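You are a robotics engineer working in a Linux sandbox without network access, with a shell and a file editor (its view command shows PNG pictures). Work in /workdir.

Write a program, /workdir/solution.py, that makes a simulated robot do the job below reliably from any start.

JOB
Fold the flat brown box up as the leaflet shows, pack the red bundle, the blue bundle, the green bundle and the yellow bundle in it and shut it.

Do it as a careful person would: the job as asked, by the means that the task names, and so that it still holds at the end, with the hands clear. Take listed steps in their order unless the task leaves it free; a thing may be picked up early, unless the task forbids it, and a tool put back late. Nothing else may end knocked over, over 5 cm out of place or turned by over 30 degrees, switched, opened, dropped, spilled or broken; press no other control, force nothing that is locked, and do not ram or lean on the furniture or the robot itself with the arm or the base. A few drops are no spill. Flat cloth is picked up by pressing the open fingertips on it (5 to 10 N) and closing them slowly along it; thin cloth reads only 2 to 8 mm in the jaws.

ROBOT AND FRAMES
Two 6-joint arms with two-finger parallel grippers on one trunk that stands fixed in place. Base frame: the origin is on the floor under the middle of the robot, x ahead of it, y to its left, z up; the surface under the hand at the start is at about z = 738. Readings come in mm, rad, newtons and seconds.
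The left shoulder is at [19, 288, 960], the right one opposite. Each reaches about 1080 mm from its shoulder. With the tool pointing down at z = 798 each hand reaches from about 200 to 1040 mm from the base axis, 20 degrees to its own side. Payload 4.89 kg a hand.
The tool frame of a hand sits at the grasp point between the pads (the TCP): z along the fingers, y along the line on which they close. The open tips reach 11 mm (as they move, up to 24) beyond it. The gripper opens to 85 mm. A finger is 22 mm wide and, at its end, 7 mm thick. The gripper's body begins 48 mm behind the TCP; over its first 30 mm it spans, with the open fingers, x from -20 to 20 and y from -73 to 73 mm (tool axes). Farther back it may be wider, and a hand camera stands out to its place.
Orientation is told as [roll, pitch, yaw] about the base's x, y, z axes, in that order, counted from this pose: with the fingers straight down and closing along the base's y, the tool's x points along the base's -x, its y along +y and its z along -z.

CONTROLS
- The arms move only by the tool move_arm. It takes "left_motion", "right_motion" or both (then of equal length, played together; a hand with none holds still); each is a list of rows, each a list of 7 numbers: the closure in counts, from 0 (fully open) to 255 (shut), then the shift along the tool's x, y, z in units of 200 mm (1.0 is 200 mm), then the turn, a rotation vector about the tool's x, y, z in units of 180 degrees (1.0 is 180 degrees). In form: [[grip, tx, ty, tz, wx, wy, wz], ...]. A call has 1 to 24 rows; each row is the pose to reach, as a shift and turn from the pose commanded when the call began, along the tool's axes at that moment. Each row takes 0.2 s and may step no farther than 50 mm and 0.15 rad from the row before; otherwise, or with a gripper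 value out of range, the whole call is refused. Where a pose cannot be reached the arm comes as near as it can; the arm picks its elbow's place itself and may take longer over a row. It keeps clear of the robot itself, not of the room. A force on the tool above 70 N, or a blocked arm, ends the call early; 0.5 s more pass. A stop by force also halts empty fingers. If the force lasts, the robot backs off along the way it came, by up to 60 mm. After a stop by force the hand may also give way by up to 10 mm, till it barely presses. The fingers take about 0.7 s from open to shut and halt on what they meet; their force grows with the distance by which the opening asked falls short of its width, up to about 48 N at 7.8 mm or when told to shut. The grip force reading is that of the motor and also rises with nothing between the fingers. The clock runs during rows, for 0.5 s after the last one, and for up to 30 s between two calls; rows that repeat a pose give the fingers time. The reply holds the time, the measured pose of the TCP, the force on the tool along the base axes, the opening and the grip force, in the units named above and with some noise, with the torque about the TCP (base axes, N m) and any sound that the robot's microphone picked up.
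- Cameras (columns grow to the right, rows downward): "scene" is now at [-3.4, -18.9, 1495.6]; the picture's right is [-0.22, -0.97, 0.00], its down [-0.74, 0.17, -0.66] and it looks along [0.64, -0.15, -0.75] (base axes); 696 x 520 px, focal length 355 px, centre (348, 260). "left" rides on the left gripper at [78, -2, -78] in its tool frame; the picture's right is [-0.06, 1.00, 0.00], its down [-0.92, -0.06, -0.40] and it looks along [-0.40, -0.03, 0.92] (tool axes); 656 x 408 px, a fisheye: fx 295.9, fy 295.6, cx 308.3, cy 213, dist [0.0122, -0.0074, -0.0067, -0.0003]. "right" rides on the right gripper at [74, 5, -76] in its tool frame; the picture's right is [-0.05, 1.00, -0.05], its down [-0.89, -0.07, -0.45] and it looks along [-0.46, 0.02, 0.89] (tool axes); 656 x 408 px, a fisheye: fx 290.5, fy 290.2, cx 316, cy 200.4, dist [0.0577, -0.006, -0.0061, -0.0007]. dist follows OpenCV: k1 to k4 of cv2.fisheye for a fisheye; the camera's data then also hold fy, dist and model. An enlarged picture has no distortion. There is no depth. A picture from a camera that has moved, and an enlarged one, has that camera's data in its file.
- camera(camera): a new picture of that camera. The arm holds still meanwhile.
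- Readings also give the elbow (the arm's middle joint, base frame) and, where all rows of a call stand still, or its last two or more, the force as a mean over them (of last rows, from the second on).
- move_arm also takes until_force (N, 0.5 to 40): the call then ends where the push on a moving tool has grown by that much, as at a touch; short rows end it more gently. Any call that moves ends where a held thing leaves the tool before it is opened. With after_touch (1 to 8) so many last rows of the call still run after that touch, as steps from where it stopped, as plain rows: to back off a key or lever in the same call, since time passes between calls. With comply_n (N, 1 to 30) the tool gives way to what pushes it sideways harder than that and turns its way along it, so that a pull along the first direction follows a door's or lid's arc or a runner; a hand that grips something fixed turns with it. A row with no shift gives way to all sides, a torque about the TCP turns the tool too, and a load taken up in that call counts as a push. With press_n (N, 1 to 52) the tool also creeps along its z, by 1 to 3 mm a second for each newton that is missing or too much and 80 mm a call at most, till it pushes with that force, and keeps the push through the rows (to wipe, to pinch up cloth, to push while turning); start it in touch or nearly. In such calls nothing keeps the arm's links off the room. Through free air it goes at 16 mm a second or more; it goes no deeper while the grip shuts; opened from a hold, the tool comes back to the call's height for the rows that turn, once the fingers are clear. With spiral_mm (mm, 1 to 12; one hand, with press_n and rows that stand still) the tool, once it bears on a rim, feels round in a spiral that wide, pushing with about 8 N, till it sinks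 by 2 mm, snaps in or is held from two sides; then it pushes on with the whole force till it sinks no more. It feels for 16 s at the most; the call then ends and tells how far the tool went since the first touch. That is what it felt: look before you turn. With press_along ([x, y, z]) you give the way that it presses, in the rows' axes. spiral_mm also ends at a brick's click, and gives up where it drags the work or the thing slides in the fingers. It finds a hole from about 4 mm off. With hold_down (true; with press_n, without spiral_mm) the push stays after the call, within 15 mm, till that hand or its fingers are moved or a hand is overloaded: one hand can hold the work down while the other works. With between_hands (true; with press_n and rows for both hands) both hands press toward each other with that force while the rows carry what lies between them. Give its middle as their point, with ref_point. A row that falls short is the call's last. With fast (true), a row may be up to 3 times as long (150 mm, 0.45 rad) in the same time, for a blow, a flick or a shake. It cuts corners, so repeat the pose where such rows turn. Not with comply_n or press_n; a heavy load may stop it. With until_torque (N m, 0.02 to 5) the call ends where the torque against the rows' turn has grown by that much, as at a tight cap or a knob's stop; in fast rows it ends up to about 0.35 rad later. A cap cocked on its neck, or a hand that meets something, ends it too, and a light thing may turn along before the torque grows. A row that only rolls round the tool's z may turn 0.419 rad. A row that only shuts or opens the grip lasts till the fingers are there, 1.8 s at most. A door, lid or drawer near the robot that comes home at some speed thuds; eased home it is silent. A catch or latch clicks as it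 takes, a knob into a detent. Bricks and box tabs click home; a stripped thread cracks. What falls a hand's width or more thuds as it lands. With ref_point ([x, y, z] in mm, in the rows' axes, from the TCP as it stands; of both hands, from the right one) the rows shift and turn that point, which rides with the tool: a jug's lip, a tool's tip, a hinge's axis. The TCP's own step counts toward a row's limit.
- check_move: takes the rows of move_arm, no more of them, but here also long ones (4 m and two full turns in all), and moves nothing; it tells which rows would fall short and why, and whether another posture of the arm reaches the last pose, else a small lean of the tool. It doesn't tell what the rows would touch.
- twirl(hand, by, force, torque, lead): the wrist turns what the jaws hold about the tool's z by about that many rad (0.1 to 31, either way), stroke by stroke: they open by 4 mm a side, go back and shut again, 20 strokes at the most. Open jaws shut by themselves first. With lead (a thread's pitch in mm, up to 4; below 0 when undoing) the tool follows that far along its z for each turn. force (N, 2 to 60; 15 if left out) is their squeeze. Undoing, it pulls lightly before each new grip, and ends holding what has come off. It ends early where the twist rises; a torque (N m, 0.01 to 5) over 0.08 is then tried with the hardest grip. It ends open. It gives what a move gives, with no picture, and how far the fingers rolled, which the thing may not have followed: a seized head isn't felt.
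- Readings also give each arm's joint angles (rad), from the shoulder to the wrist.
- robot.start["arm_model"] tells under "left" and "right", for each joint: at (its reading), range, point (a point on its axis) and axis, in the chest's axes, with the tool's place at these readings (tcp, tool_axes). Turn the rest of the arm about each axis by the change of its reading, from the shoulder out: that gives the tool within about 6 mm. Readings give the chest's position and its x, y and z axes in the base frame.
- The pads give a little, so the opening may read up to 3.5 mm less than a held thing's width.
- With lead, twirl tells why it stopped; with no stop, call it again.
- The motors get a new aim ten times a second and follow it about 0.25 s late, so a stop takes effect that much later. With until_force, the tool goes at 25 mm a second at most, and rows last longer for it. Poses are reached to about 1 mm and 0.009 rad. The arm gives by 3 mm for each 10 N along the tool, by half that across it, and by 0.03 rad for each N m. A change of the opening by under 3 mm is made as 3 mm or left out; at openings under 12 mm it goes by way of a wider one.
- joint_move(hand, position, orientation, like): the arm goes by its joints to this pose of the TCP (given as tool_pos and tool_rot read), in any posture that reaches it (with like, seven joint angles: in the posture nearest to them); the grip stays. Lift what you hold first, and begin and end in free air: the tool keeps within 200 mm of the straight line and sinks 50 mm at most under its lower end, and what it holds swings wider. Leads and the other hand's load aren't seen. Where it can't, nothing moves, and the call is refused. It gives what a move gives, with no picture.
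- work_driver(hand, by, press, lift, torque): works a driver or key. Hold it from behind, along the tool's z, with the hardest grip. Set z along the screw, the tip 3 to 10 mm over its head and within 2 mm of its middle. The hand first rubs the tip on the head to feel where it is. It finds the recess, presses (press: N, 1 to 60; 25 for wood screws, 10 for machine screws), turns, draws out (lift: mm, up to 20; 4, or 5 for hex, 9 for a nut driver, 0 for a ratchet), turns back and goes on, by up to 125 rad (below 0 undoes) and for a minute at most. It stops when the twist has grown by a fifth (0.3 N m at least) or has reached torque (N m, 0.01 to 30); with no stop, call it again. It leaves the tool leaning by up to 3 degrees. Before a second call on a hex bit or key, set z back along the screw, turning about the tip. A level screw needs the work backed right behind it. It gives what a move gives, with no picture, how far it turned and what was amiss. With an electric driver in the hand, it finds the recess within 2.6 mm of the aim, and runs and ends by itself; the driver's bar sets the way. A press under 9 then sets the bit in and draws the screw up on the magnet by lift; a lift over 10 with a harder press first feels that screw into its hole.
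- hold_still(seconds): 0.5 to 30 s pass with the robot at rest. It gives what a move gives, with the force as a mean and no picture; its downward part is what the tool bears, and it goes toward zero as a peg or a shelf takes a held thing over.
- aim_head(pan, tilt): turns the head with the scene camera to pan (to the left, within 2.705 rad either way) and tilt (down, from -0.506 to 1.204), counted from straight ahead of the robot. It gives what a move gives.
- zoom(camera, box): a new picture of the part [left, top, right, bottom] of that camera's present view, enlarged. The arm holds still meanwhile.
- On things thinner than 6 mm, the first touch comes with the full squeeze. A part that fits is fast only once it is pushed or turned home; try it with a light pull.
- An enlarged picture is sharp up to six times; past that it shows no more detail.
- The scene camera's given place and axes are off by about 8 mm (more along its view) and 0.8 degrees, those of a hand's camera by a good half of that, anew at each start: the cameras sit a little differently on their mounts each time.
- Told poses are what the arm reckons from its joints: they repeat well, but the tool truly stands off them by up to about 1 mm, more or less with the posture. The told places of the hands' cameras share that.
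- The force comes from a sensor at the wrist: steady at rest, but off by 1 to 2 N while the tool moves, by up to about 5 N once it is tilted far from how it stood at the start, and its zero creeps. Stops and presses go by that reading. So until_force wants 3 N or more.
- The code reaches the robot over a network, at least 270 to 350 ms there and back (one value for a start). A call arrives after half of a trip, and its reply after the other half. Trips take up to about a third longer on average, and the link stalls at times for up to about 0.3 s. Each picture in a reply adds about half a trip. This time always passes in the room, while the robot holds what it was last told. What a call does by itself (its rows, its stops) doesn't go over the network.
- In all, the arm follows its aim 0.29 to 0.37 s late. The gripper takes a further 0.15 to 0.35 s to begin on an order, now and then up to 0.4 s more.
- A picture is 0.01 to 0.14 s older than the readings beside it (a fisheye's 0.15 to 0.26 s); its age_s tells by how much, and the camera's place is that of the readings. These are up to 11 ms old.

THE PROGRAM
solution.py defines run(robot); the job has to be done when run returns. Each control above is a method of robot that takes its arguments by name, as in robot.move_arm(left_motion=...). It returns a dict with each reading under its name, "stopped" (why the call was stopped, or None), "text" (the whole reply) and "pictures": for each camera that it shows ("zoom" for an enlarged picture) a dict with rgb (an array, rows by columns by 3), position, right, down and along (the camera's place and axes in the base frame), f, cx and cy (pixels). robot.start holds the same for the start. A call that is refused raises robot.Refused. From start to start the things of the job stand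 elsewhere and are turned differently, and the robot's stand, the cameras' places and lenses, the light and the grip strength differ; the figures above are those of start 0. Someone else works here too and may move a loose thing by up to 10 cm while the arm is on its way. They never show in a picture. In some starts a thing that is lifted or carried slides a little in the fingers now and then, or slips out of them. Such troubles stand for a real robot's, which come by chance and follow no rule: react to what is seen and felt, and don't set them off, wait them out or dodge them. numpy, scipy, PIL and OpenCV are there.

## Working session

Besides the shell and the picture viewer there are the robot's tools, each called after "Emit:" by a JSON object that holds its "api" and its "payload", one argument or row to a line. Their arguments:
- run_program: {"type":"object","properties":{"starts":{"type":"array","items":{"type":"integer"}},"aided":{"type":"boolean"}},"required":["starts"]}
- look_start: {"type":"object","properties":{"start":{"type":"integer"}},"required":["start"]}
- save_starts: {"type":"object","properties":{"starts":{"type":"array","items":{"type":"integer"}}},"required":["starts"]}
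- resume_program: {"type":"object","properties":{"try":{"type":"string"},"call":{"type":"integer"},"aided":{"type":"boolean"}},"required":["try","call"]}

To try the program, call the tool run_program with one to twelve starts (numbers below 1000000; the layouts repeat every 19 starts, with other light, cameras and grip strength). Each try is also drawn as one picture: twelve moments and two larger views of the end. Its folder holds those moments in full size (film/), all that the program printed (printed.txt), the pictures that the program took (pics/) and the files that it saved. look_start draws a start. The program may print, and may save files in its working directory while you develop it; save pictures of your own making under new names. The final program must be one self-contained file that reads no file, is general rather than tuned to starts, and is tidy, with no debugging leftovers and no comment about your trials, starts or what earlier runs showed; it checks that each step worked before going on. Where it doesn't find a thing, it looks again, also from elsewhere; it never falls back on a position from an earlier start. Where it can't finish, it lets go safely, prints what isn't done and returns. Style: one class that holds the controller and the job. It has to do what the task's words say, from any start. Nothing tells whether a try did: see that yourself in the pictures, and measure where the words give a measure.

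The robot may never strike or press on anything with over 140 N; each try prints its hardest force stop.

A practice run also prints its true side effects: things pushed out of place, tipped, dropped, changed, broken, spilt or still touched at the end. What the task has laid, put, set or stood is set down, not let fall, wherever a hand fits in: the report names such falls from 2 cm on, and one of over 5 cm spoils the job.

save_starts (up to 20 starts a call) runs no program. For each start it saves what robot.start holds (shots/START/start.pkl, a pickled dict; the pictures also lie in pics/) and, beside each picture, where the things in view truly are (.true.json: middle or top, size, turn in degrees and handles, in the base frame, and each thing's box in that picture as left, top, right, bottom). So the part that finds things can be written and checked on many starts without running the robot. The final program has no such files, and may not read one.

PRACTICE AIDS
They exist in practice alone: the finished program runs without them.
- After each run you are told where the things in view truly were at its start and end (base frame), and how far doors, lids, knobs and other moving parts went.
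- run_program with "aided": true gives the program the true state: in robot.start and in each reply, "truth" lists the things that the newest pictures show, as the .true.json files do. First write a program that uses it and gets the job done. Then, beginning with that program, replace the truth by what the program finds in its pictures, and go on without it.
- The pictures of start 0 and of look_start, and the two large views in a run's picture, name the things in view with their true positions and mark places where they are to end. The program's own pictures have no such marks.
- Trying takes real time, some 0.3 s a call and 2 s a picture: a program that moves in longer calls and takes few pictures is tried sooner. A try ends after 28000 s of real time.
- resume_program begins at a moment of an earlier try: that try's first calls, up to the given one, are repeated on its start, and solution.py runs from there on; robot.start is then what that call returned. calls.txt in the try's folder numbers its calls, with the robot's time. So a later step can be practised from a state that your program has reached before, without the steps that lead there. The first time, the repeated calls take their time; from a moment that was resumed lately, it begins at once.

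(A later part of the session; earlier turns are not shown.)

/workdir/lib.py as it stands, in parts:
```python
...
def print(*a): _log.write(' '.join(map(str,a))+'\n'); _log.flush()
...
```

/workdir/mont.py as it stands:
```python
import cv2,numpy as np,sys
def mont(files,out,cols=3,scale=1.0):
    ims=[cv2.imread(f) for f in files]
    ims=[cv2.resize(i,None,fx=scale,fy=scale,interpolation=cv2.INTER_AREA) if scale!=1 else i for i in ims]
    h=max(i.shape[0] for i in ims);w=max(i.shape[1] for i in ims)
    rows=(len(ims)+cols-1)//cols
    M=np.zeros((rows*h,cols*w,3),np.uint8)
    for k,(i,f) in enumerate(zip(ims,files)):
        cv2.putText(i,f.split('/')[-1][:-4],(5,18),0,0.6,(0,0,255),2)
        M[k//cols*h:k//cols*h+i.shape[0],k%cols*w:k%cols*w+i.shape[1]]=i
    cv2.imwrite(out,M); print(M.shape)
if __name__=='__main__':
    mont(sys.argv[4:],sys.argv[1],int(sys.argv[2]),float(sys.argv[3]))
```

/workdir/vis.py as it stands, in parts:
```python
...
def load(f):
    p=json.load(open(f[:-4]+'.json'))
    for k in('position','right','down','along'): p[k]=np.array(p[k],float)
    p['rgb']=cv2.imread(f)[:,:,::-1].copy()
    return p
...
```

```bash
cd /workdir && cat exp/e11.py && echo ------- && cat exp/front.py && echo ------- && cat exp/e12.py && echo ------- && cat exp/e13.py
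```

```text
def run(robot):
    s=Job(robot); s.frame([480.7,110.7,738],8.75)
    s.press('right',50); s.st('hold','right')
    s.side('left',1,35,-90)
    s.go('left',[s.P((80,100,80),-90),s.P((-100,100,80),-90)])
    s.side('left',-1,35,-90)
    s.ear('left',-1,1,-90)
    s.go('left',[s.P((-60,110,80),-90,42)])
    s.ear('left',1,1,-90)
    s.unhold('right')
    s.move(left=[s.P((40,130,130),-90,40),s.P((20,130,130),0,40),s.P((0,100,130),90,40,rot('x',-40))],right=[s.P((0,-150,120),-90,42)])
    s.hold_floor('left',(0,25)); s.track()
    s.air('right',[s.P((-100,-114,80),-90,42)])
    s.ear('right',-1,-1,-90); s.true_side('right',-1,-50)
    s.go('right',[s.P((-90,-110,80),-90,42),s.P((60,-110,80),-90,42)])
    s.ear('right',1,-1,-90); s.true_side('right',1,-50)
    s.angles()
    s.air('right',[s.P((80,-130,80),-90,0),s.P((0,-190,80),0,0)]); s.track()
    print('CALLS',s.n)
    front(s)
-------
def front(s,skip=False):
    h='right';N=('front wall','wall top','inner wall','right side','right front ear','left front ear')
    hinge=V(0,-124.6,0);o=-Y;r=47.9;k=dict(yaw=0,d=-6.5*o);top=75
    if not skip: s.air(h,[s.P(hinge+o*(r+6)+Z*70,**k),s.P(hinge+o*(r+6)+Z*6,**k)])
    q=r-7
    s.go(h,[s.P(hinge+o*(r+4),**k),s.P(hinge+o*r-Z*0.3,**k)]+[s.P(hinge+o*q-Z*0.8,**k)]*3,step=4); s.st('edge',h,*N)
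    s.go(h,[s.P(hinge+o*(r*cs(a)[0]+(q-r)*(1-a/105))+Z*((r-2)*cs(a)[1]-0.8),**k) for a in (11,22,33,44)],step=9); s.st('pried',h,*N)
    s.call('hold_still',seconds=3)
    s.go(h,[s.P(hinge+o*(r+8)+Z*35,**k)],step=10); s.st('rel',h,*N); s.track()
    u=lambda a: V(0,-cs(a)[0],cs(a)[1]); H=V(0,-81.5,1.5)
    C=lambda a,b,r: H+43.1*u(a)+6.9*u(a+b-min(30,b/2))+(r-6.9)*u(a+b)+1.5*u(a+b-90)
    F=lambda a,r: H+r*u(a)+1.5*u(a-90)
    lo=lambda p,l,w=64: s.P(p,0,w,rot('x',l),-w/2*Y)
    s.air(h,[lo((0,-215,45),10),lo((0,-190,20),30),lo((0,-182,8),30)])
    s.go(h,[lo((0,-175,5.5),30),lo((0,-168,6),30),lo(C(0,35,38),30),lo(C(12,45,26),30),lo(F(35,56),30)],step=6); s.st('30',h,*N)
    s.go(h,[lo(F(50,48),30),lo(F(65,40),30),lo(F(78,36),30),lo(F(88,36),30)],step=6); s.st('90',h,*N)
    s.snap('a',s.W((0,-60,50)),150)
    s.call('hold_still',seconds=2)
    roll(s)
def roll(s):
    h='right';N=('front wall','wall top','inner wall','right side','right front ear','left front ear')
    u=lambda a: V(0,-cs(a)[0],cs(a)[1]); H=V(0,-81.5,1.5)
    C=lambda a,b,r: H+43.1*u(a)+6.9*u(a+b-min(30,b/2))+(r-6.9)*u(a+b)+1.5*u(a+b-90)
    F=lambda a,r: H+r*u(a)+1.5*u(a-90)
    lo=lambda p,l,w=64: s.P(p,0,w,rot('x',l),-w/2*Y)
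    s.go(h,[lo(F(60,38),30),lo(F(30,45),35),lo((0,-170,28),35),lo((0,-232,45),35),lo((0,-215,30),35,34),lo((0,-205,27),35,34)],step=15); s.st('rel',h,*N)
    up=lambda p,l,w=34: s.P(p,0,w,rot('x',l),(w/2+6.5)*Y)
    s.go(h,[up(C(40,20,36),35),up(C(60,35,36),35),up(C(85,45,34),35),up(C(88,65,32),30)],step=8); s.st('p2',h,*N)
    s.go(h,[up(C(88,90,34),20)],step=5); s.st('p2',h,*N)
    s.go(h,[lo((0,-85,30),5,34)],step=5); s.st('p2',h,*N)
    s.snap('b',s.W((0,-60,50)),150)
    s.go(h,[lo((0,-84,22),0,30),lo((0,-84,16),0,24)],step=3); s.st('p2',h,*N)
    s.go(h,[lo((0,-83.5,12),0,w) for w in (20,16,12)]+[s.P((0,-78,12-0.0),0,0)]*4,step=5); s.st('shut',h,*N)
    s.snap('c',s.W((0,-60,50)),150)
    s.go(h,[s.P((0,-78,12),0,30)]*3+[s.P((0,-78,70),0,30),s.P((0,-200,100),0,30)],step=25); s.st('open',h,*N)
    s.snap('d',s.W((0,-60,50)),150)
    s.angles()
-------
def run(robot):
    s=Job(robot); s.frame([483.4,111.2,738],8.06)
    h='right';N=('front wall','wall top','inner wall','right side','right front ear','left front ear')
    lo=lambda p,l,w=64: s.P(p,0,w,rot('x',l),-w/2*Y)
    s.cmd[h]=lo((0,-85,30),5,34)[:2]
    s.go(h,[lo((0,-84,22),0,30),lo((0,-84,16),0,26)],step=3); s.st('p2',h,*N)
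    s.go(h,[lo((0,-83.5,14),0,22)]*3,step=3); s.st('p2',h,*N)
    s.go(h,[lo((0,-83.5,16),0,16)]*3,step=3); s.st('p2',h,*N)
    s.go(h,[s.P((0,-78,17),0,0)]*4,step=5); s.st('shut',h,*N); print(s.last['right_grasp_force'])
    s.go(h,[s.P((0,-78,8),0,0)]*2,step=3); s.st('down',h,*N)
    s.go(h,[s.P((0,-78,14),0,16)]*3); s.st('open',h,*N)
    s.go(h,[s.P((0,-78,14),0,30)]*3+[s.P((0,-78,70),0,30),s.P((0,-200,100),0,30)],step=25); s.st('open',h,*N)
    s.snap('d',s.W((0,-60,50)),150)
    s.angles()
-------
def run(robot):
    s=Job(robot); s.frame([483.4,111.2,738],8.06)
    h='right';N=('front wall','wall top','inner wall')
    s.air(h,[s.P((0,-78,70),0,0),s.P((0,-78,52),0,0)])
    s.go(h,[s.P((0,-78,38),0,0)]*2,step=3); s.st('top',h,*N)
    s.go(h,[s.P((0,-78,70),0,0)]); s.st('top',h,*N)
    s.unhold('left')
    s.move(left=[s.P((0,200,130),90,0),s.P((60,260,130),0,0),s.P((120,260,100),-90,0)],right=[s.P((0,-100,130),-90,40),s.P((0,0,130),-90,40,rot('x',40))])
    s.hold_floor('right',(0,168)); s.track()
    s.call('aim_head',pan=0.4,tilt=0.95)
    s.fold('left',(92,220),X,35,-90,'right lid wing',175)
    s.go('left',[s.P((80,250,80),-90),s.P((-100,250,80),-90)])
    s.fold('left',(-92,220),-X,35,-90,'left lid wing',175)
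    s.go('left',[s.P((-80,280,80),-90),s.P((0,320,80),0)])
    print(list(s.T))
    s.fold('left',(0,277.4),Y,35,0,[n for n in s.T if 'flap' in n][0],195,15)
    s.snap('a',s.W((0,150,50)),220)
    s.angles()
```

```bash
cd /workdir && cat exp/e24.py && echo ------- && cat exp/e26.py && echo ---- && cat last.sh res.sh vis.py
```

```text
def main(robot):
    s=Job(robot); s.frame([484.6,111.6,738],7.57)
    N=('back wall','lid','lid flap','left lid wing','right lid wing')
    s.go('left',[s.P((-80,280,80),-90),s.P((0,320,80),0)])
    s.fold('left',(0,277.4),Y,35,0,'lid flap',105,15)
    s.call('aim_head',pan=0.15,tilt=0.95)
    s.unhold('right',100)
    s.hold_floor('right',(0,15),f=25); s.track()
    h='left'; H=V(0,81.5,1.5)
    def pt(a,w,up=0): return s.P(H+rot('x',a)@(V(-91,225,16+up)-H),90,w,rot('x',a-50))
    s.air(h,[s.P((-40,280,110),90,30),pt(0,30,60),pt(0,30)])
    s.go(h,[pt(0,0)]*3)
    s.go(h,[pt(a,0) for a in range(6,91,6)]); s.st('90',h,*N)
    s.call('hold_still',seconds=4)
    s.go(h,[pt(a,0) for a in range(84,53,-6)]+[pt(54,30)]*4+[pt(54,30,50)]); s.st('rel',h,*N)
    s.go(h,[s.P((-60,170,260),90,30),s.P((0,300,260),90,40,rot('x',-40))])
    h='right'; s.unhold(h,100); s.track()
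    for c,yaw,x in (((639,-168,751),-31,63),((707,-208,751),173,21),((696,-357,751),179,-21)):
        c=s.L(c); yaw=yaw-7.6-90; yaw=(yaw+180)%180-180
        s.air(h,[s.P((0,-60,130),-90,60),s.P((*c[:2],130),yaw,60),s.P((*c[:2],6),yaw,60)])
        P,R=s.cmd[h];g=cnt(20); s.go(h,[(P+Z*4,R,g)]*3)
        q=lambda p,yaw: (*s.P(p,yaw,26)[:2],g)
        s.go(h,[q((*c[:2],110),yaw),q((x,0,110),-90),q((x,0,9),-90)])
        P,R=s.cmd[h]; s.go(h,[(P,R,cnt(33))]*3+[(P+Z*100,R)])
    k=dict(yaw=-90,w=36,lean=rot('x',55))
    s.air(h,[s.P((0,-10,100),**k),s.P((0,-10,48),**k)]); s.go(h,[s.P((0,-10,33),**k)],step=3); s.st('hold',h)
    h='left'; H=V(0,81.5,1.5); u=lambda a: V(0,*cs(a)); L=rot('x',-55)
    def pt(b,l,r=100,off=13): return s.P(H+43.2*u(b)+r*u(b+l)+off*u(b+l-90),90,40,L,11*Z)
    s.air(h,[pt(33,0,200),pt(33,0,122)])
    s.go(h,[pt(b,0,122-(b-40)*.44) for b in range(40,91,10)]+[pt(90,a) for a in range(11,45,11)],step=25); s.st('44',h,*N)
    s.go('right',[s.P((0,-20,55),**k),s.P((0,-100,70),**k),s.P((0,-115,60),**k)]); s.st('off','right',*N)
    s.go(h,[pt(90,54),pt(90,64)],step=10); s.st('64',h,*N); s.track(); print('CALLS',s.n)
    gd=lambda l,f,c=25: s.P(H+43.2*u(90)+152.8*u(90+l)+c*u(90+l+f)+1.5*u(l+f),-90,40,rot('x',30),11*Y)
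    s.air('right',[s.P((0,-125,85),-90,40,rot('x',30))])
    for f in (60,80,100): s.go('right',[gd(64,f)],step=5); s.st('guide','right',*N)
    s.snap('a',s.W((0,0,50)),160)
    for l in (69,74,78): s.move(left=[pt(90,l)],right=[gd(l,102,21)],step=4,until_force=20); s.st(l,h,*N)
    s.snap('b',s.W((0,0,50)),160)
    s.go('right',[s.P((0,-110,60),-90,40,rot('x',30))]); s.st('off','right',*N)
    s.go(h,[pt(90,a) for a in (84,88)],step=4,until_force=15); s.st('lid',h,*N)
    s.go(h,[pt(90,90,off=7)]*5,step=3); s.st('press',h,*N)
    s.call('hold_still',seconds=6)
    s.go(h,[pt(90,90,100,off=120)]*2,step=10); s.st('up',h,*N)
    s.call('hold_still',seconds=10); s.st('up',h,*N)
    s.snap('c',s.W((0,0,50)),160)
-------
def main(robot):
    s=Job(robot); s.frame([485.4,111.2,738],7.43)
    N=('back wall','lid','lid flap')
    k=dict(yaw=-90,w=36,lean=rot('x',55))
    pl=lambda lean,z,y=-79: s.P((0,y,z),0,0,rot('x',lean),-6.5*Y)
    h='right'
    s.air(h,[s.P((0,-20,70),**k),s.P((0,-80,100),**k),pl(58,90),pl(58,52)])
    s.go(h,[pl(58,37)]*2,step=3); s.st('plant',h); print('CALLS',s.n)
    h='left'; H=V(0,81.5,1.5); u=lambda a: V(0,*cs(a)); L=rot('x',-55)
    def pt(b,l,r=100,off=13): return s.P(H+43.2*u(b)+r*u(b+l)+off*u(b+l-90),90,40,L,11*Z)
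    s.air(h,[pt(33,0,200),pt(33,0,122)])
    s.go(h,[pt(b,0,122-(b-40)*.44) for b in range(40,91,10)]+[pt(90,a) for a in range(12,63,10)],step=25); s.st('62',h,*N); s.st('  ','right')
    s.snap('a',s.W((0,-50,70)),120); print('CALLS',s.n)
    for a in (45,36,28,20): s.go('right',[pl(b,37) for b in (a+6,a+3,a)]); s.st('lean%d'%a,'right',*N)
    s.snap('b',s.W((0,-50,70)),120)
    for l,a in ((66,21),(70,23),(74,27),(78,32),(81,38)): s.move(left=[pt(90,l-2),pt(90,l)],right=[pl(a,37)],step=4); s.st(l,h,*N); s.st('  ','right')
    s.snap('c',s.W((0,-50,70)),120)
    s.go('right',[pl(40,50),pl(40,55,-130)],step=10); s.st('off','right',*N)
    s.go(h,[pt(90,a) for a in (84,88)],step=4,until_force=15); s.st('lid',h,*N)
    s.go(h,[pt(90,90,off=7)]*5,step=3); s.st('press',h,*N)
    s.call('hold_still',seconds=6)
    s.go(h,[pt(90,90,100,off=120)]*2,step=10); s.st('up',h,*N)
    s.call('hold_still',seconds=10); s.st('up',h,*N)
    s.snap('d',s.W((0,0,50)),160)
----
#!/bin/bash
cd /workdir; R=$(ls -d runs/* | tail -1); echo $R; cut -c1-${1:-220} $R/log.txt $R/printed.txt
#!/bin/bash
cd /workdir; ./last.sh ${1:-220}; R=$(ls -d runs/* | tail -1); ls $R/s_*.png >/dev/null 2>&1 && python3 mont.py tmp/m.png ${2:-3} ${3:-0.6} $R/s_*.png; tail -1 $R/calls.txt | cut -c1-150
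import cv2,numpy as np,json
def load(f):
    p=json.load(open(f[:-4]+'.json'))
    for k in('position','right','down','along'): p[k]=np.array(p[k],float)
    p['rgb']=cv2.imread(f)[:,:,::-1].copy()
    return p
def proj(p,P):
    d=np.asarray(P,float)-p['position']; x=d@p['right'];y=d@p['down'];z=d@p['along']
    if p.get('model')=='fisheye':
        r=np.hypot(x,y)+1e-9; t=np.arctan2(r,z); k=p['dist']
        td=t*(1+k[0]*t**2+k[1]*t**4+k[2]*t**6+k[3]*t**8)
        a,b=x/r*td,y/r*td
    else:
        z=np.maximum(z,1e-3);a,b=x/z,y/z
    return np.stack([p['cx']+p['f']*a,p['cy']+p.get('fy',p['f'])*b],-1)
def truth(i):
    T={}
    for c in('scene','left','right'):
        t=json.load(open(f'shots/{i}/pics/000_{c}.true.json'))
        for x in (t if isinstance(t,list) else t['things']): T[x['name']]=x
    return T
```

View /workdir/start0/pics/000_scene.png

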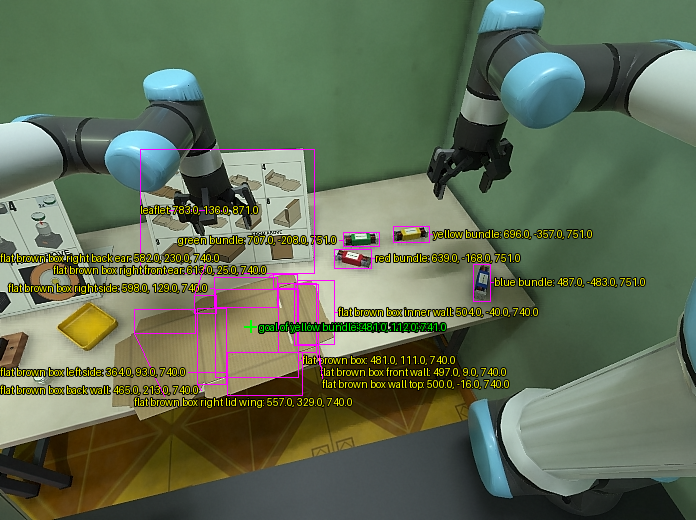

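```bash
cd /workdir && cat arm.py && cat exp/survey.py && cat mont.py && ls tmp pics | head -80 && ls runs | tail -30 && python3 -c "
import json
t=json.load(open('shots/0/pics/000_scene.true.json'))
for x in (t if isinstance(t,list) else t['things']): print(json.dumps(x)[:330])
"
```

```text
import numpy as np,pickle
from scipy.spatial.transform import Rotation as Rot
M=pickle.load(open('/workdir/shots/0/start.pkl','rb'))['arm_model']
def fk(h,q):
    m=M[h];R=np.eye(3);t=np.array([0,0,960.]);pts=[];ax=[]
    for p,a,q0,qi in zip(m['point'],m['axis'],m['at'],q):
        p=np.array(p);a=np.array(a);pts.append(R@p+t);ax.append(R@a)
        r=Rot.from_rotvec(a*(qi-q0)).as_matrix();t=t+R@(p-r@p);R=R@r
    return R@m['tcp']+t,R@np.array(m['tool_axes']).T,np.array(pts),np.array(ax)
def ik(h,P,R,q):
    q=np.array(q,float)
    for _ in range(60):
        p,r,pts,ax=fk(h,q);e=np.r_[(P-p)/300,Rot.from_matrix(R@r.T).as_rotvec()]
        if np.abs(e).max()<1e-4: return q,True
        J=np.r_[np.cross(ax,p-pts).T/300,ax.T];d=np.linalg.solve(J.T@J+1e-4*np.eye(7),J.T@e);q+=d/max(1,np.abs(d).max()/0.3)
    return q,False
def run(robot):
    s=Job(robot); D={'start':{k:v for k,v in robot.start.items() if k!='pictures'}}
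    def pic(name,cam='scene',box=None):
        r=s.call('zoom',camera=cam,box=box) if box else s.call('camera',camera=cam)
        p=r['pictures']['zoom' if box else cam]; p['read']={k:v for k,v in s.last.items() if k not in('pictures','truth','text','arm_model')}; D[name]=p
    s.move(**{h:[(s.cmd[h][0]*[1,1,0]+Z*1100,R0),(V(480,y,1140),R0)] for h,y in(('left',330),('right',max(-450,s.cmd['right'][0][1])))})
    s.call('aim_head',pan=-0.1,tilt=0.9)
    pic('wide'); s.sc=D['wide']
    pic('L',box=[90,110,410,350]); pic('R',box=[330,110,650,350])
    s.track(); D['frame']=(s.c,s.B)
    D['blank']=s.zoomat(s.W((0,70,0)),300)
    for h,views in(('right',[((0,-90,200),-90),((-90,-20,200),-180),((90,-20,200),0),((0,-130,80),-90)]),):
        for i,(p,yaw) in enumerate(views):
            s.go(h,([s.P((0,-90,200),-90,85)] if i==2 else [])+[s.P(p,yaw,85)]*2); pic(h+str(i),h)
    D['T']=s.T
    pickle.dump(D,open('survey.pkl','wb'))
    s.go('right',[(V(380,-300,1100),R0)]); s.call('aim_head',pan=0,tilt=-0.4)
import cv2,numpy as np,sys
def mont(files,out,cols=3,scale=1.0):
    ims=[cv2.imread(f) for f in files]
    ims=[cv2.resize(i,None,fx=scale,fy=scale,interpolation=cv2.INTER_AREA) if scale!=1 else i for i in ims]
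    h=max(i.shape[0] for i in ims);w=max(i.shape[1] for i in ims)
    rows=(len(ims)+cols-1)//cols
    M=np.zeros((rows*h,cols*w,3),np.uint8)
    for k,(i,f) in enumerate(zip(ims,files)):
        cv2.putText(i,f.split('/')[-1][:-4],(5,18),0,0.6,(0,0,255),2)
        M[k//cols*h:k//cols*h+i.shape[0],k%cols*w:k%cols*w+i.shape[1]]=i
    cv2.imwrite(out,M); print(M.shape)
if __name__=='__main__':
    mont(sys.argv[4:],sys.argv[1],int(sys.argv[2]),float(sys.argv[3]))
pics:

tmp:
a.png
b.png
m.png
m0.png
m1.png
m2.png
rect.png
tab.py
032_start1
032_start2
032_start3
032_start4
032_start5
032_start6
032_start7
032_start8
032_start9
033_start10
033_start11
033_start12
033_start13
033_start14
033_start15
033_start16
033_start17
033_start18
034_start0
035_start0
036_start0
037_start0
038_start0
039_start0
040_start0
041_start0
042_start0
043_start0
044_start0
045_start0
{"name": "flat brown box", "centre": [481.0, 111.0, 740.0], "size": [193.0, 163.0, 3.0], "yaw": 9.0, "tilt": 0, "foot_top_z": [738.0, 741.0], "box": [215, 289, 298, 377]}
{"name": "red bundle", "centre": [639.0, -168.0, 751.0], "size": [27.0, 101.0, 26.0], "yaw": -31.0, "tilt": 0, "foot_top_z": [738.0, 764.0], "box": [334, 249, 371, 268]}
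{"name": "flat brown box inside", "top": [481.0, 112.0, 741.0], "size": [166.0, 126.0], "yaw": 9.0}
{"name": "blue bundle", "centre": [487.0, -483.0, 751.0], "size": [27.0, 101.0, 26.0], "yaw": 57.0, "tilt": 0, "foot_top_z": [738.0, 764.0], "box": [473, 264, 490, 301]}
{"name": "green bundle", "centre": [707.0, -208.0, 751.0], "size": [27.0, 101.0, 26.0], "yaw": 173.0, "tilt": 0, "foot_top_z": [738.0, 764.0], "box": [343, 232, 379, 246]}
{"name": "yellow bundle", "centre": [696.0, -357.0, 751.0], "size": [27.0, 101.0, 26.0], "yaw": 179.0, "tilt": 0, "foot_top_z": [738.0, 764.0], "box": [393, 226, 429, 242]}
{"name": "flat brown box right side", "centre": [598.0, 129.0, 740.0], "moves": "turns", "axis": [0.15, -0.99, 0.0], "pivot": [576.0, 125.0, 740.0], "now": 0.0, "shut_open": [90.0, 0.0], "box": [214, 277, 277, 307]}
{"name": "leaflet", "centre": [783.0, 136.0, 871.0], "size": [420.0, 193.0, 265.0], "yaw": -97.0, "tilt": 0, "foot_top_z": [738.0, 1004.0], "box": [140, 149, 314, 273]}
{"name": "flat brown box right front ear", "centre": [613.0, 25.0, 740.0], "handles": [[612.0, 3.0, 740.0]], "moves": "turns", "axis": [-0.99, -0.15, 0.0], "pivot": [610.0, 51.0, 740.0], "now": -0.0, "shut_open": [90.0, 0.0], "box": [273, 274, 297, 288]}
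{"name": "flat brown box right back ear", "centre": [582.0, 230.0, 740.0], "handles": [[575.0, 247.0, 740.0]], "moves": "turns", "axis": [0.99, 0.15, 0.0], "pivot": [586.0, 206.0, 740.0], "now": 0.0, "shut_open": [90.0, 0.0], "box": [194, 295, 216, 313]}
{"name": "flat brown box front wall", "centre": [497.0, 9.0, 740.0], "moves": "turns", "axis": [-0.99, -0.15, 0.0], "pivot": [493.0, 30.0, 740.0], "now": -0.0, "shut_open": [90.0, 0.0], "box": [278, 283, 316, 352]}
{"name": "flat brown box back wall", "centre": [465.0, 213.0, 740.0], "moves": "turns", "axis": [0.99, 0.15, 0.0], "pivot": [468.0, 191.0, 740.0], "now": -0.0, "shut_open": [90.0, 0.0], "box": [197, 308, 226, 384]}
{"name": "flat brown box wall top", "centre": [500.0, -16.0, 740.0], "moves": "turns", "axis": [-0.99, -0.15, 0.0], "pivot": [500.0, -12.0, 740.0], "now": -0.0, "shut_open": [90.0, 0.0], "box": [294, 284, 318, 345]}
{"name": "flat brown box inner wall", "centre": [504.0, -40.0, 740.0], "handles": [[506.0, -53.0, 740.0]], "moves": "turns", "axis": [-0.99, -0.15, 0.0], "pivot": [501.0, -19.0, 740.0], "now": 0.0, "shut_open": [90.0, 0.0], "box": [297, 280, 334, 344]}
{"name": "flat brown box right lid wing", "centre": [557.0, 329.0, 740.0], "handles": [[566.0, 340.0, 740.0]], "moves": "turns", "axis": [0.15, -0.99, 0.0], "pivot": [541.0, 324.0, 740.0], "now": 0.0, "shut_open": [90.0, 0.0], "box": [134, 309, 195, 333]}
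{"name": "flat brown box left side", "centre": [364.0, 93.0, 740.0], "moves": "turns", "axis": [-0.15, 0.99, 0.0], "pivot": [385.0, 96.0, 740.0], "now": 0.0, "shut_open": [90.0, 0.0], "box": [227, 352, 302, 395]}
```

```bash
cd /workdir && ls runs/001_start0 runs/001_start0/pics runs/002_start0 runs/002_start0/pics | head -60; cat tmp/tab.py
```

```text
runs/002_start0:
calls.txt
film
film.png
pics
printed.txt
solution.py

runs/002_start0/pics:
000_left.json
000_left.png
000_right.json
000_right.png
000_scene.json
000_scene.png
003_scene.json
003_scene.png
004_zoom.json
004_zoom.png
005_zoom.json
005_zoom.png
006_zoom.json
006_zoom.png
007_zoom.json
007_zoom.png
008_zoom.json
008_zoom.png
009_zoom.json
009_zoom.png
010_zoom.json
010_zoom.png
011_zoom.json
011_zoom.png
012_zoom.json
012_zoom.png
014_zoom.json
014_zoom.png
015_zoom.json
015_zoom.png
016_zoom.json
016_zoom.png
018_left.json
018_left.png
019_zoom.json
019_zoom.png
021_zoom.json
021_zoom.png
022_zoom.json
022_zoom.png
023_zoom.json
023_zoom.png
024_zoom.json
024_zoom.png
025_zoom.json
025_zoom.png
026_zoom.json
026_zoom.png
027_zoom.json
027_zoom.png
028_zoom.json
import glob,cv2,numpy as np,sys,json
sys.path.insert(0,'/workdir')
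from vis import *
ims=[];out={}
for i in range(19):
    d=glob.glob(f'runs/03[23]_start{i}')[0]; p=load(sorted(glob.glob(d+'/pics/*_scene.png'))[1])
    T=truth(i); T.update(truth(i+19))
    b=T['flat brown box']; z=b['foot_top_z'][0]
    xs=np.arange(1150,250,-4.);ys=np.arange(900,-1000,-4.)
    P=np.stack([*np.meshgrid(xs,ys,indexing='ij'),np.full((len(xs),len(ys)),z)],-1)
    uv=proj(p,P).astype(np.float32); im=cv2.remap(p['rgb'],uv[...,0],uv[...,1],cv2.INTER_LINEAR)[:,:,::-1].copy()
    cv2.putText(im,str(i),(5,25),0,.9,(0,0,255),2); ims.append(im)
    print(i,'f',round(p['f']),p['rgb'].shape,p.get('dist'),'box',b['centre'],b['yaw'],[(n,t['centre'],t.get('yaw')) for n,t in T.items() if n in('leaflet','yellow tray','new module')])
ims.append(ims[0]*0)
cv2.imwrite('tmp/m.png',np.vstack([np.hstack(ims[k:k+4]) for k in range(0,20,4)]))ls: cannot access 'runs/001_start0': No such file or directory
ls: cannot access 'runs/001_start0/pics': No such file or directory
```

```bash
cd /workdir && python3 mont.py tmp/a.png 3 0.62 runs/002_start0/pics/00[4-9]_zoom.png runs/002_start0/pics/01[0-2]_zoom.png; python3 tmp/tab.py > /dev/null
```

```text
(966, 1296, 3)
```

View /workdir/tmp/a.png

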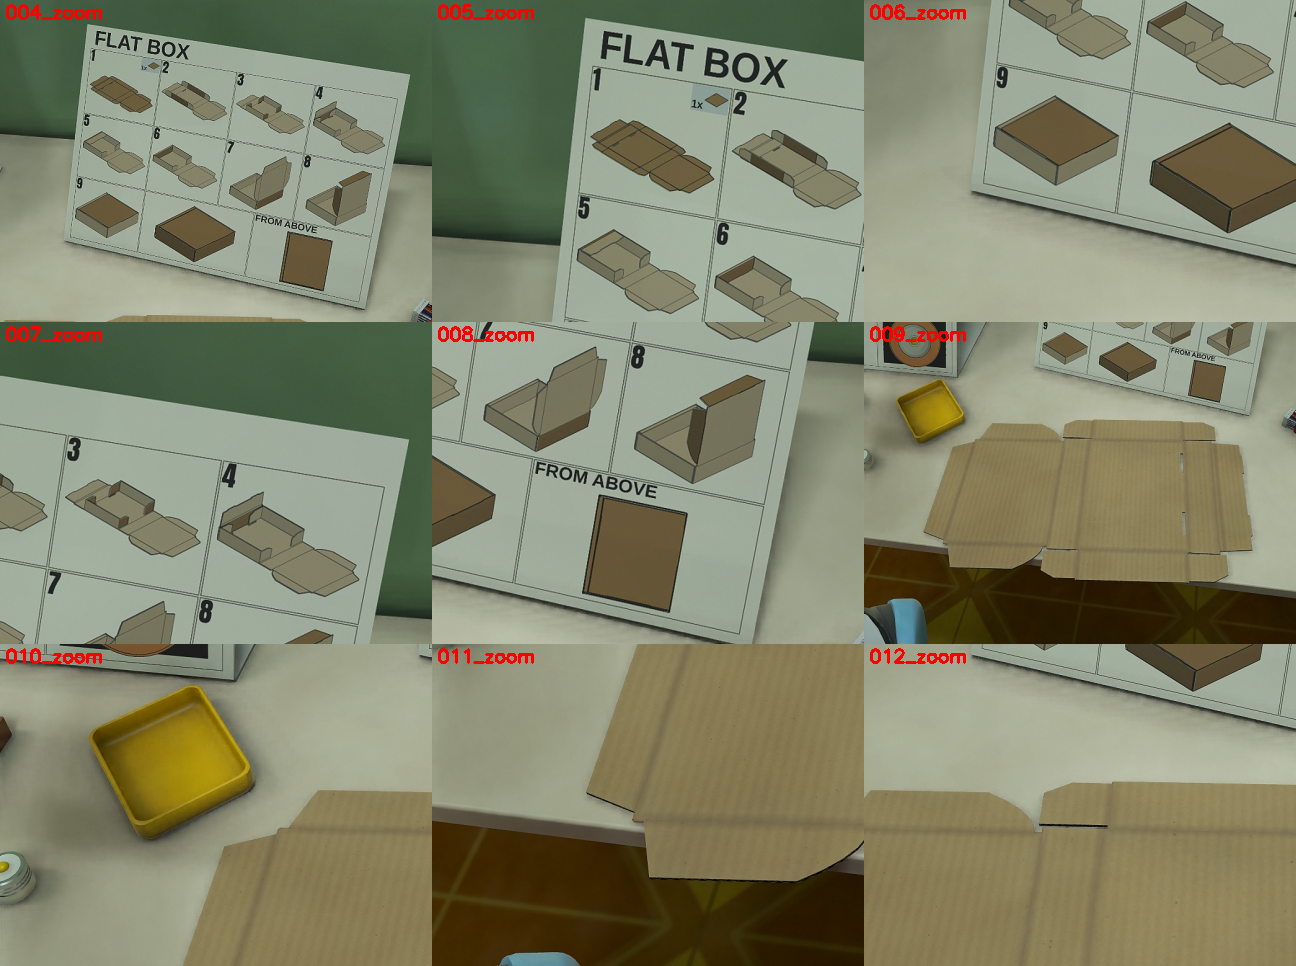

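View /workdir/tmp/m.png

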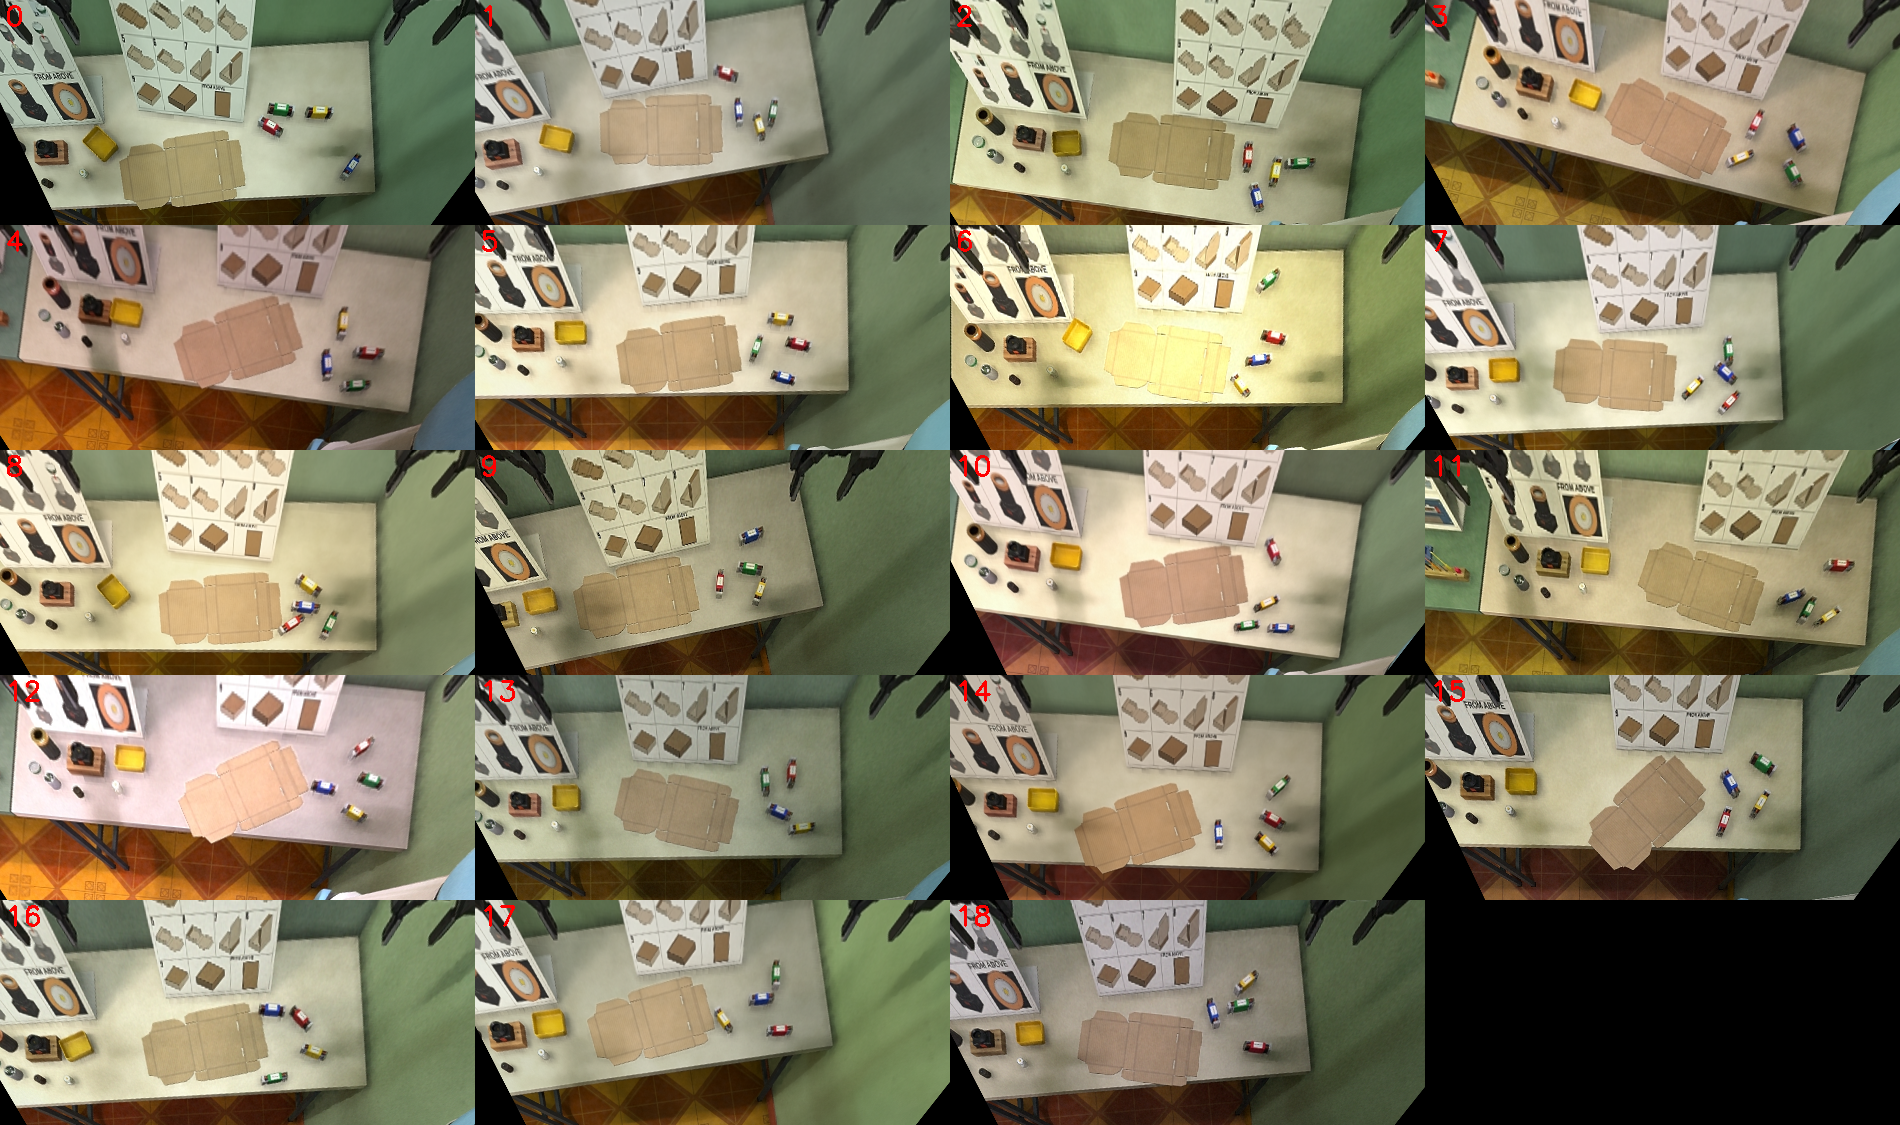

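```bash
cd /workdir && cat > tmp/v1.py <<'E'
import pickle,cv2,numpy as np
rows=[]
for n in (0,6,9):
    D=pickle.load(open(f'survey/{n}.pkl','rb'))
    r=[]
    for k in ('right0','right1'):
        im=D[k]['rgb']; f=cv2.GaussianBlur(im.astype(np.float32),(0,0),0.8)
        c=np.log((f[...,0]+8)/(f[...,2]+8))
        r+=[cv2.resize(im[:,:,::-1],(440,274)),cv2.resize(cv2.cvtColor(np.clip(c*200+40,0,255).astype(np.uint8),cv2.COLOR_GRAY2BGR),(440,274))]
    rows.append(np.hstack(r))
cv2.imwrite('tmp/m.png',np.vstack(rows))
for n in (0,1,5,6,7,8,9,14,16,17,18):
    D=pickle.load(open(f'survey/{n}.pkl','rb'))
    p=D['right0']; print(n,p['rgb'].shape,{k:(np.round(v,2).tolist() if k not in('model',) else v) for k,v in p.items() if k not in('rgb','read','position','right','down','along')}, [k for k in D['wide'] if k not in p or k=='dist'],D['blank']['rgb'].shape)
E
python3 tmp/v1.py
```

```text
0 (408, 656, 3) {'f': 290.5, 'cx': 316.0, 'cy': 200.4, 'fy': 290.2, 'dist': [0.06, -0.01, -0.01, -0.0], 'model': 'fisheye', 'age_s': 0.21} [] (520, 696, 3)
1 (408, 656, 3) {'f': 267.3, 'cx': 331.7, 'cy': 205.4, 'fy': 267.1, 'dist': [0.06, 0.02, -0.0, -0.0], 'model': 'fisheye', 'age_s': 0.18} [] (520, 696, 3)
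5 (408, 656, 3) {'f': 281.9, 'cx': 336.0, 'cy': 213.6, 'fy': 281.6, 'dist': [0.04, 0.0, -0.0, -0.0], 'model': 'fisheye', 'age_s': 0.23} [] (520, 696, 3)
6 (408, 656, 3) {'f': 289.5, 'cx': 335.0, 'cy': 203.9, 'fy': 289.3, 'dist': [0.08, -0.01, -0.0, -0.0], 'model': 'fisheye', 'age_s': 0.2} [] (520, 696, 3)
7 (408, 656, 3) {'f': 287.9, 'cx': 333.6, 'cy': 208.6, 'fy': 287.6, 'dist': [0.02, -0.01, -0.0, -0.0], 'model': 'fisheye', 'age_s': 0.18} [] (520, 696, 3)
8 (408, 656, 3) {'f': 288.5, 'cx': 331.8, 'cy': 211.2, 'fy': 288.2, 'dist': [0.08, -0.0, -0.0, -0.0], 'model': 'fisheye', 'age_s': 0.18} [] (520, 696, 3)
9 (408, 656, 3) {'f': 288.7, 'cx': 343.5, 'cy': 205.9, 'fy': 288.4, 'dist': [0.05, 0.0, 0.0, 0.0], 'model': 'fisheye', 'age_s': 0.17} [] (520, 696, 3)
14 (408, 656, 3) {'f': 300.7, 'cx': 323.9, 'cy': 198.7, 'fy': 300.4, 'dist': [0.03, -0.01, -0.0, -0.0], 'model': 'fisheye', 'age_s': 0.2} [] (520, 696, 3)
16 (408, 656, 3) {'f': 282.4, 'cx': 335.2, 'cy': 203.5, 'fy': 282.1, 'dist': [0.05, -0.01, -0.0, -0.0], 'model': 'fisheye', 'age_s': 0.19} [] (520, 696, 3)
17 (408, 656, 3) {'f': 299.5, 'cx': 325.8, 'cy': 198.2, 'fy': 299.2, 'dist': [0.04, -0.01, -0.0, -0.0], 'model': 'fisheye', 'age_s': 0.23} [] (520, 696, 3)
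18 (408, 656, 3) {'f': 266.7, 'cx': 317.7, 'cy': 209.7, 'fy': 266.5, 'dist': [0.08, -0.0, 0.0, -0.0], 'model': 'fisheye', 'age_s': 0.16} [] (520, 696, 3)
```

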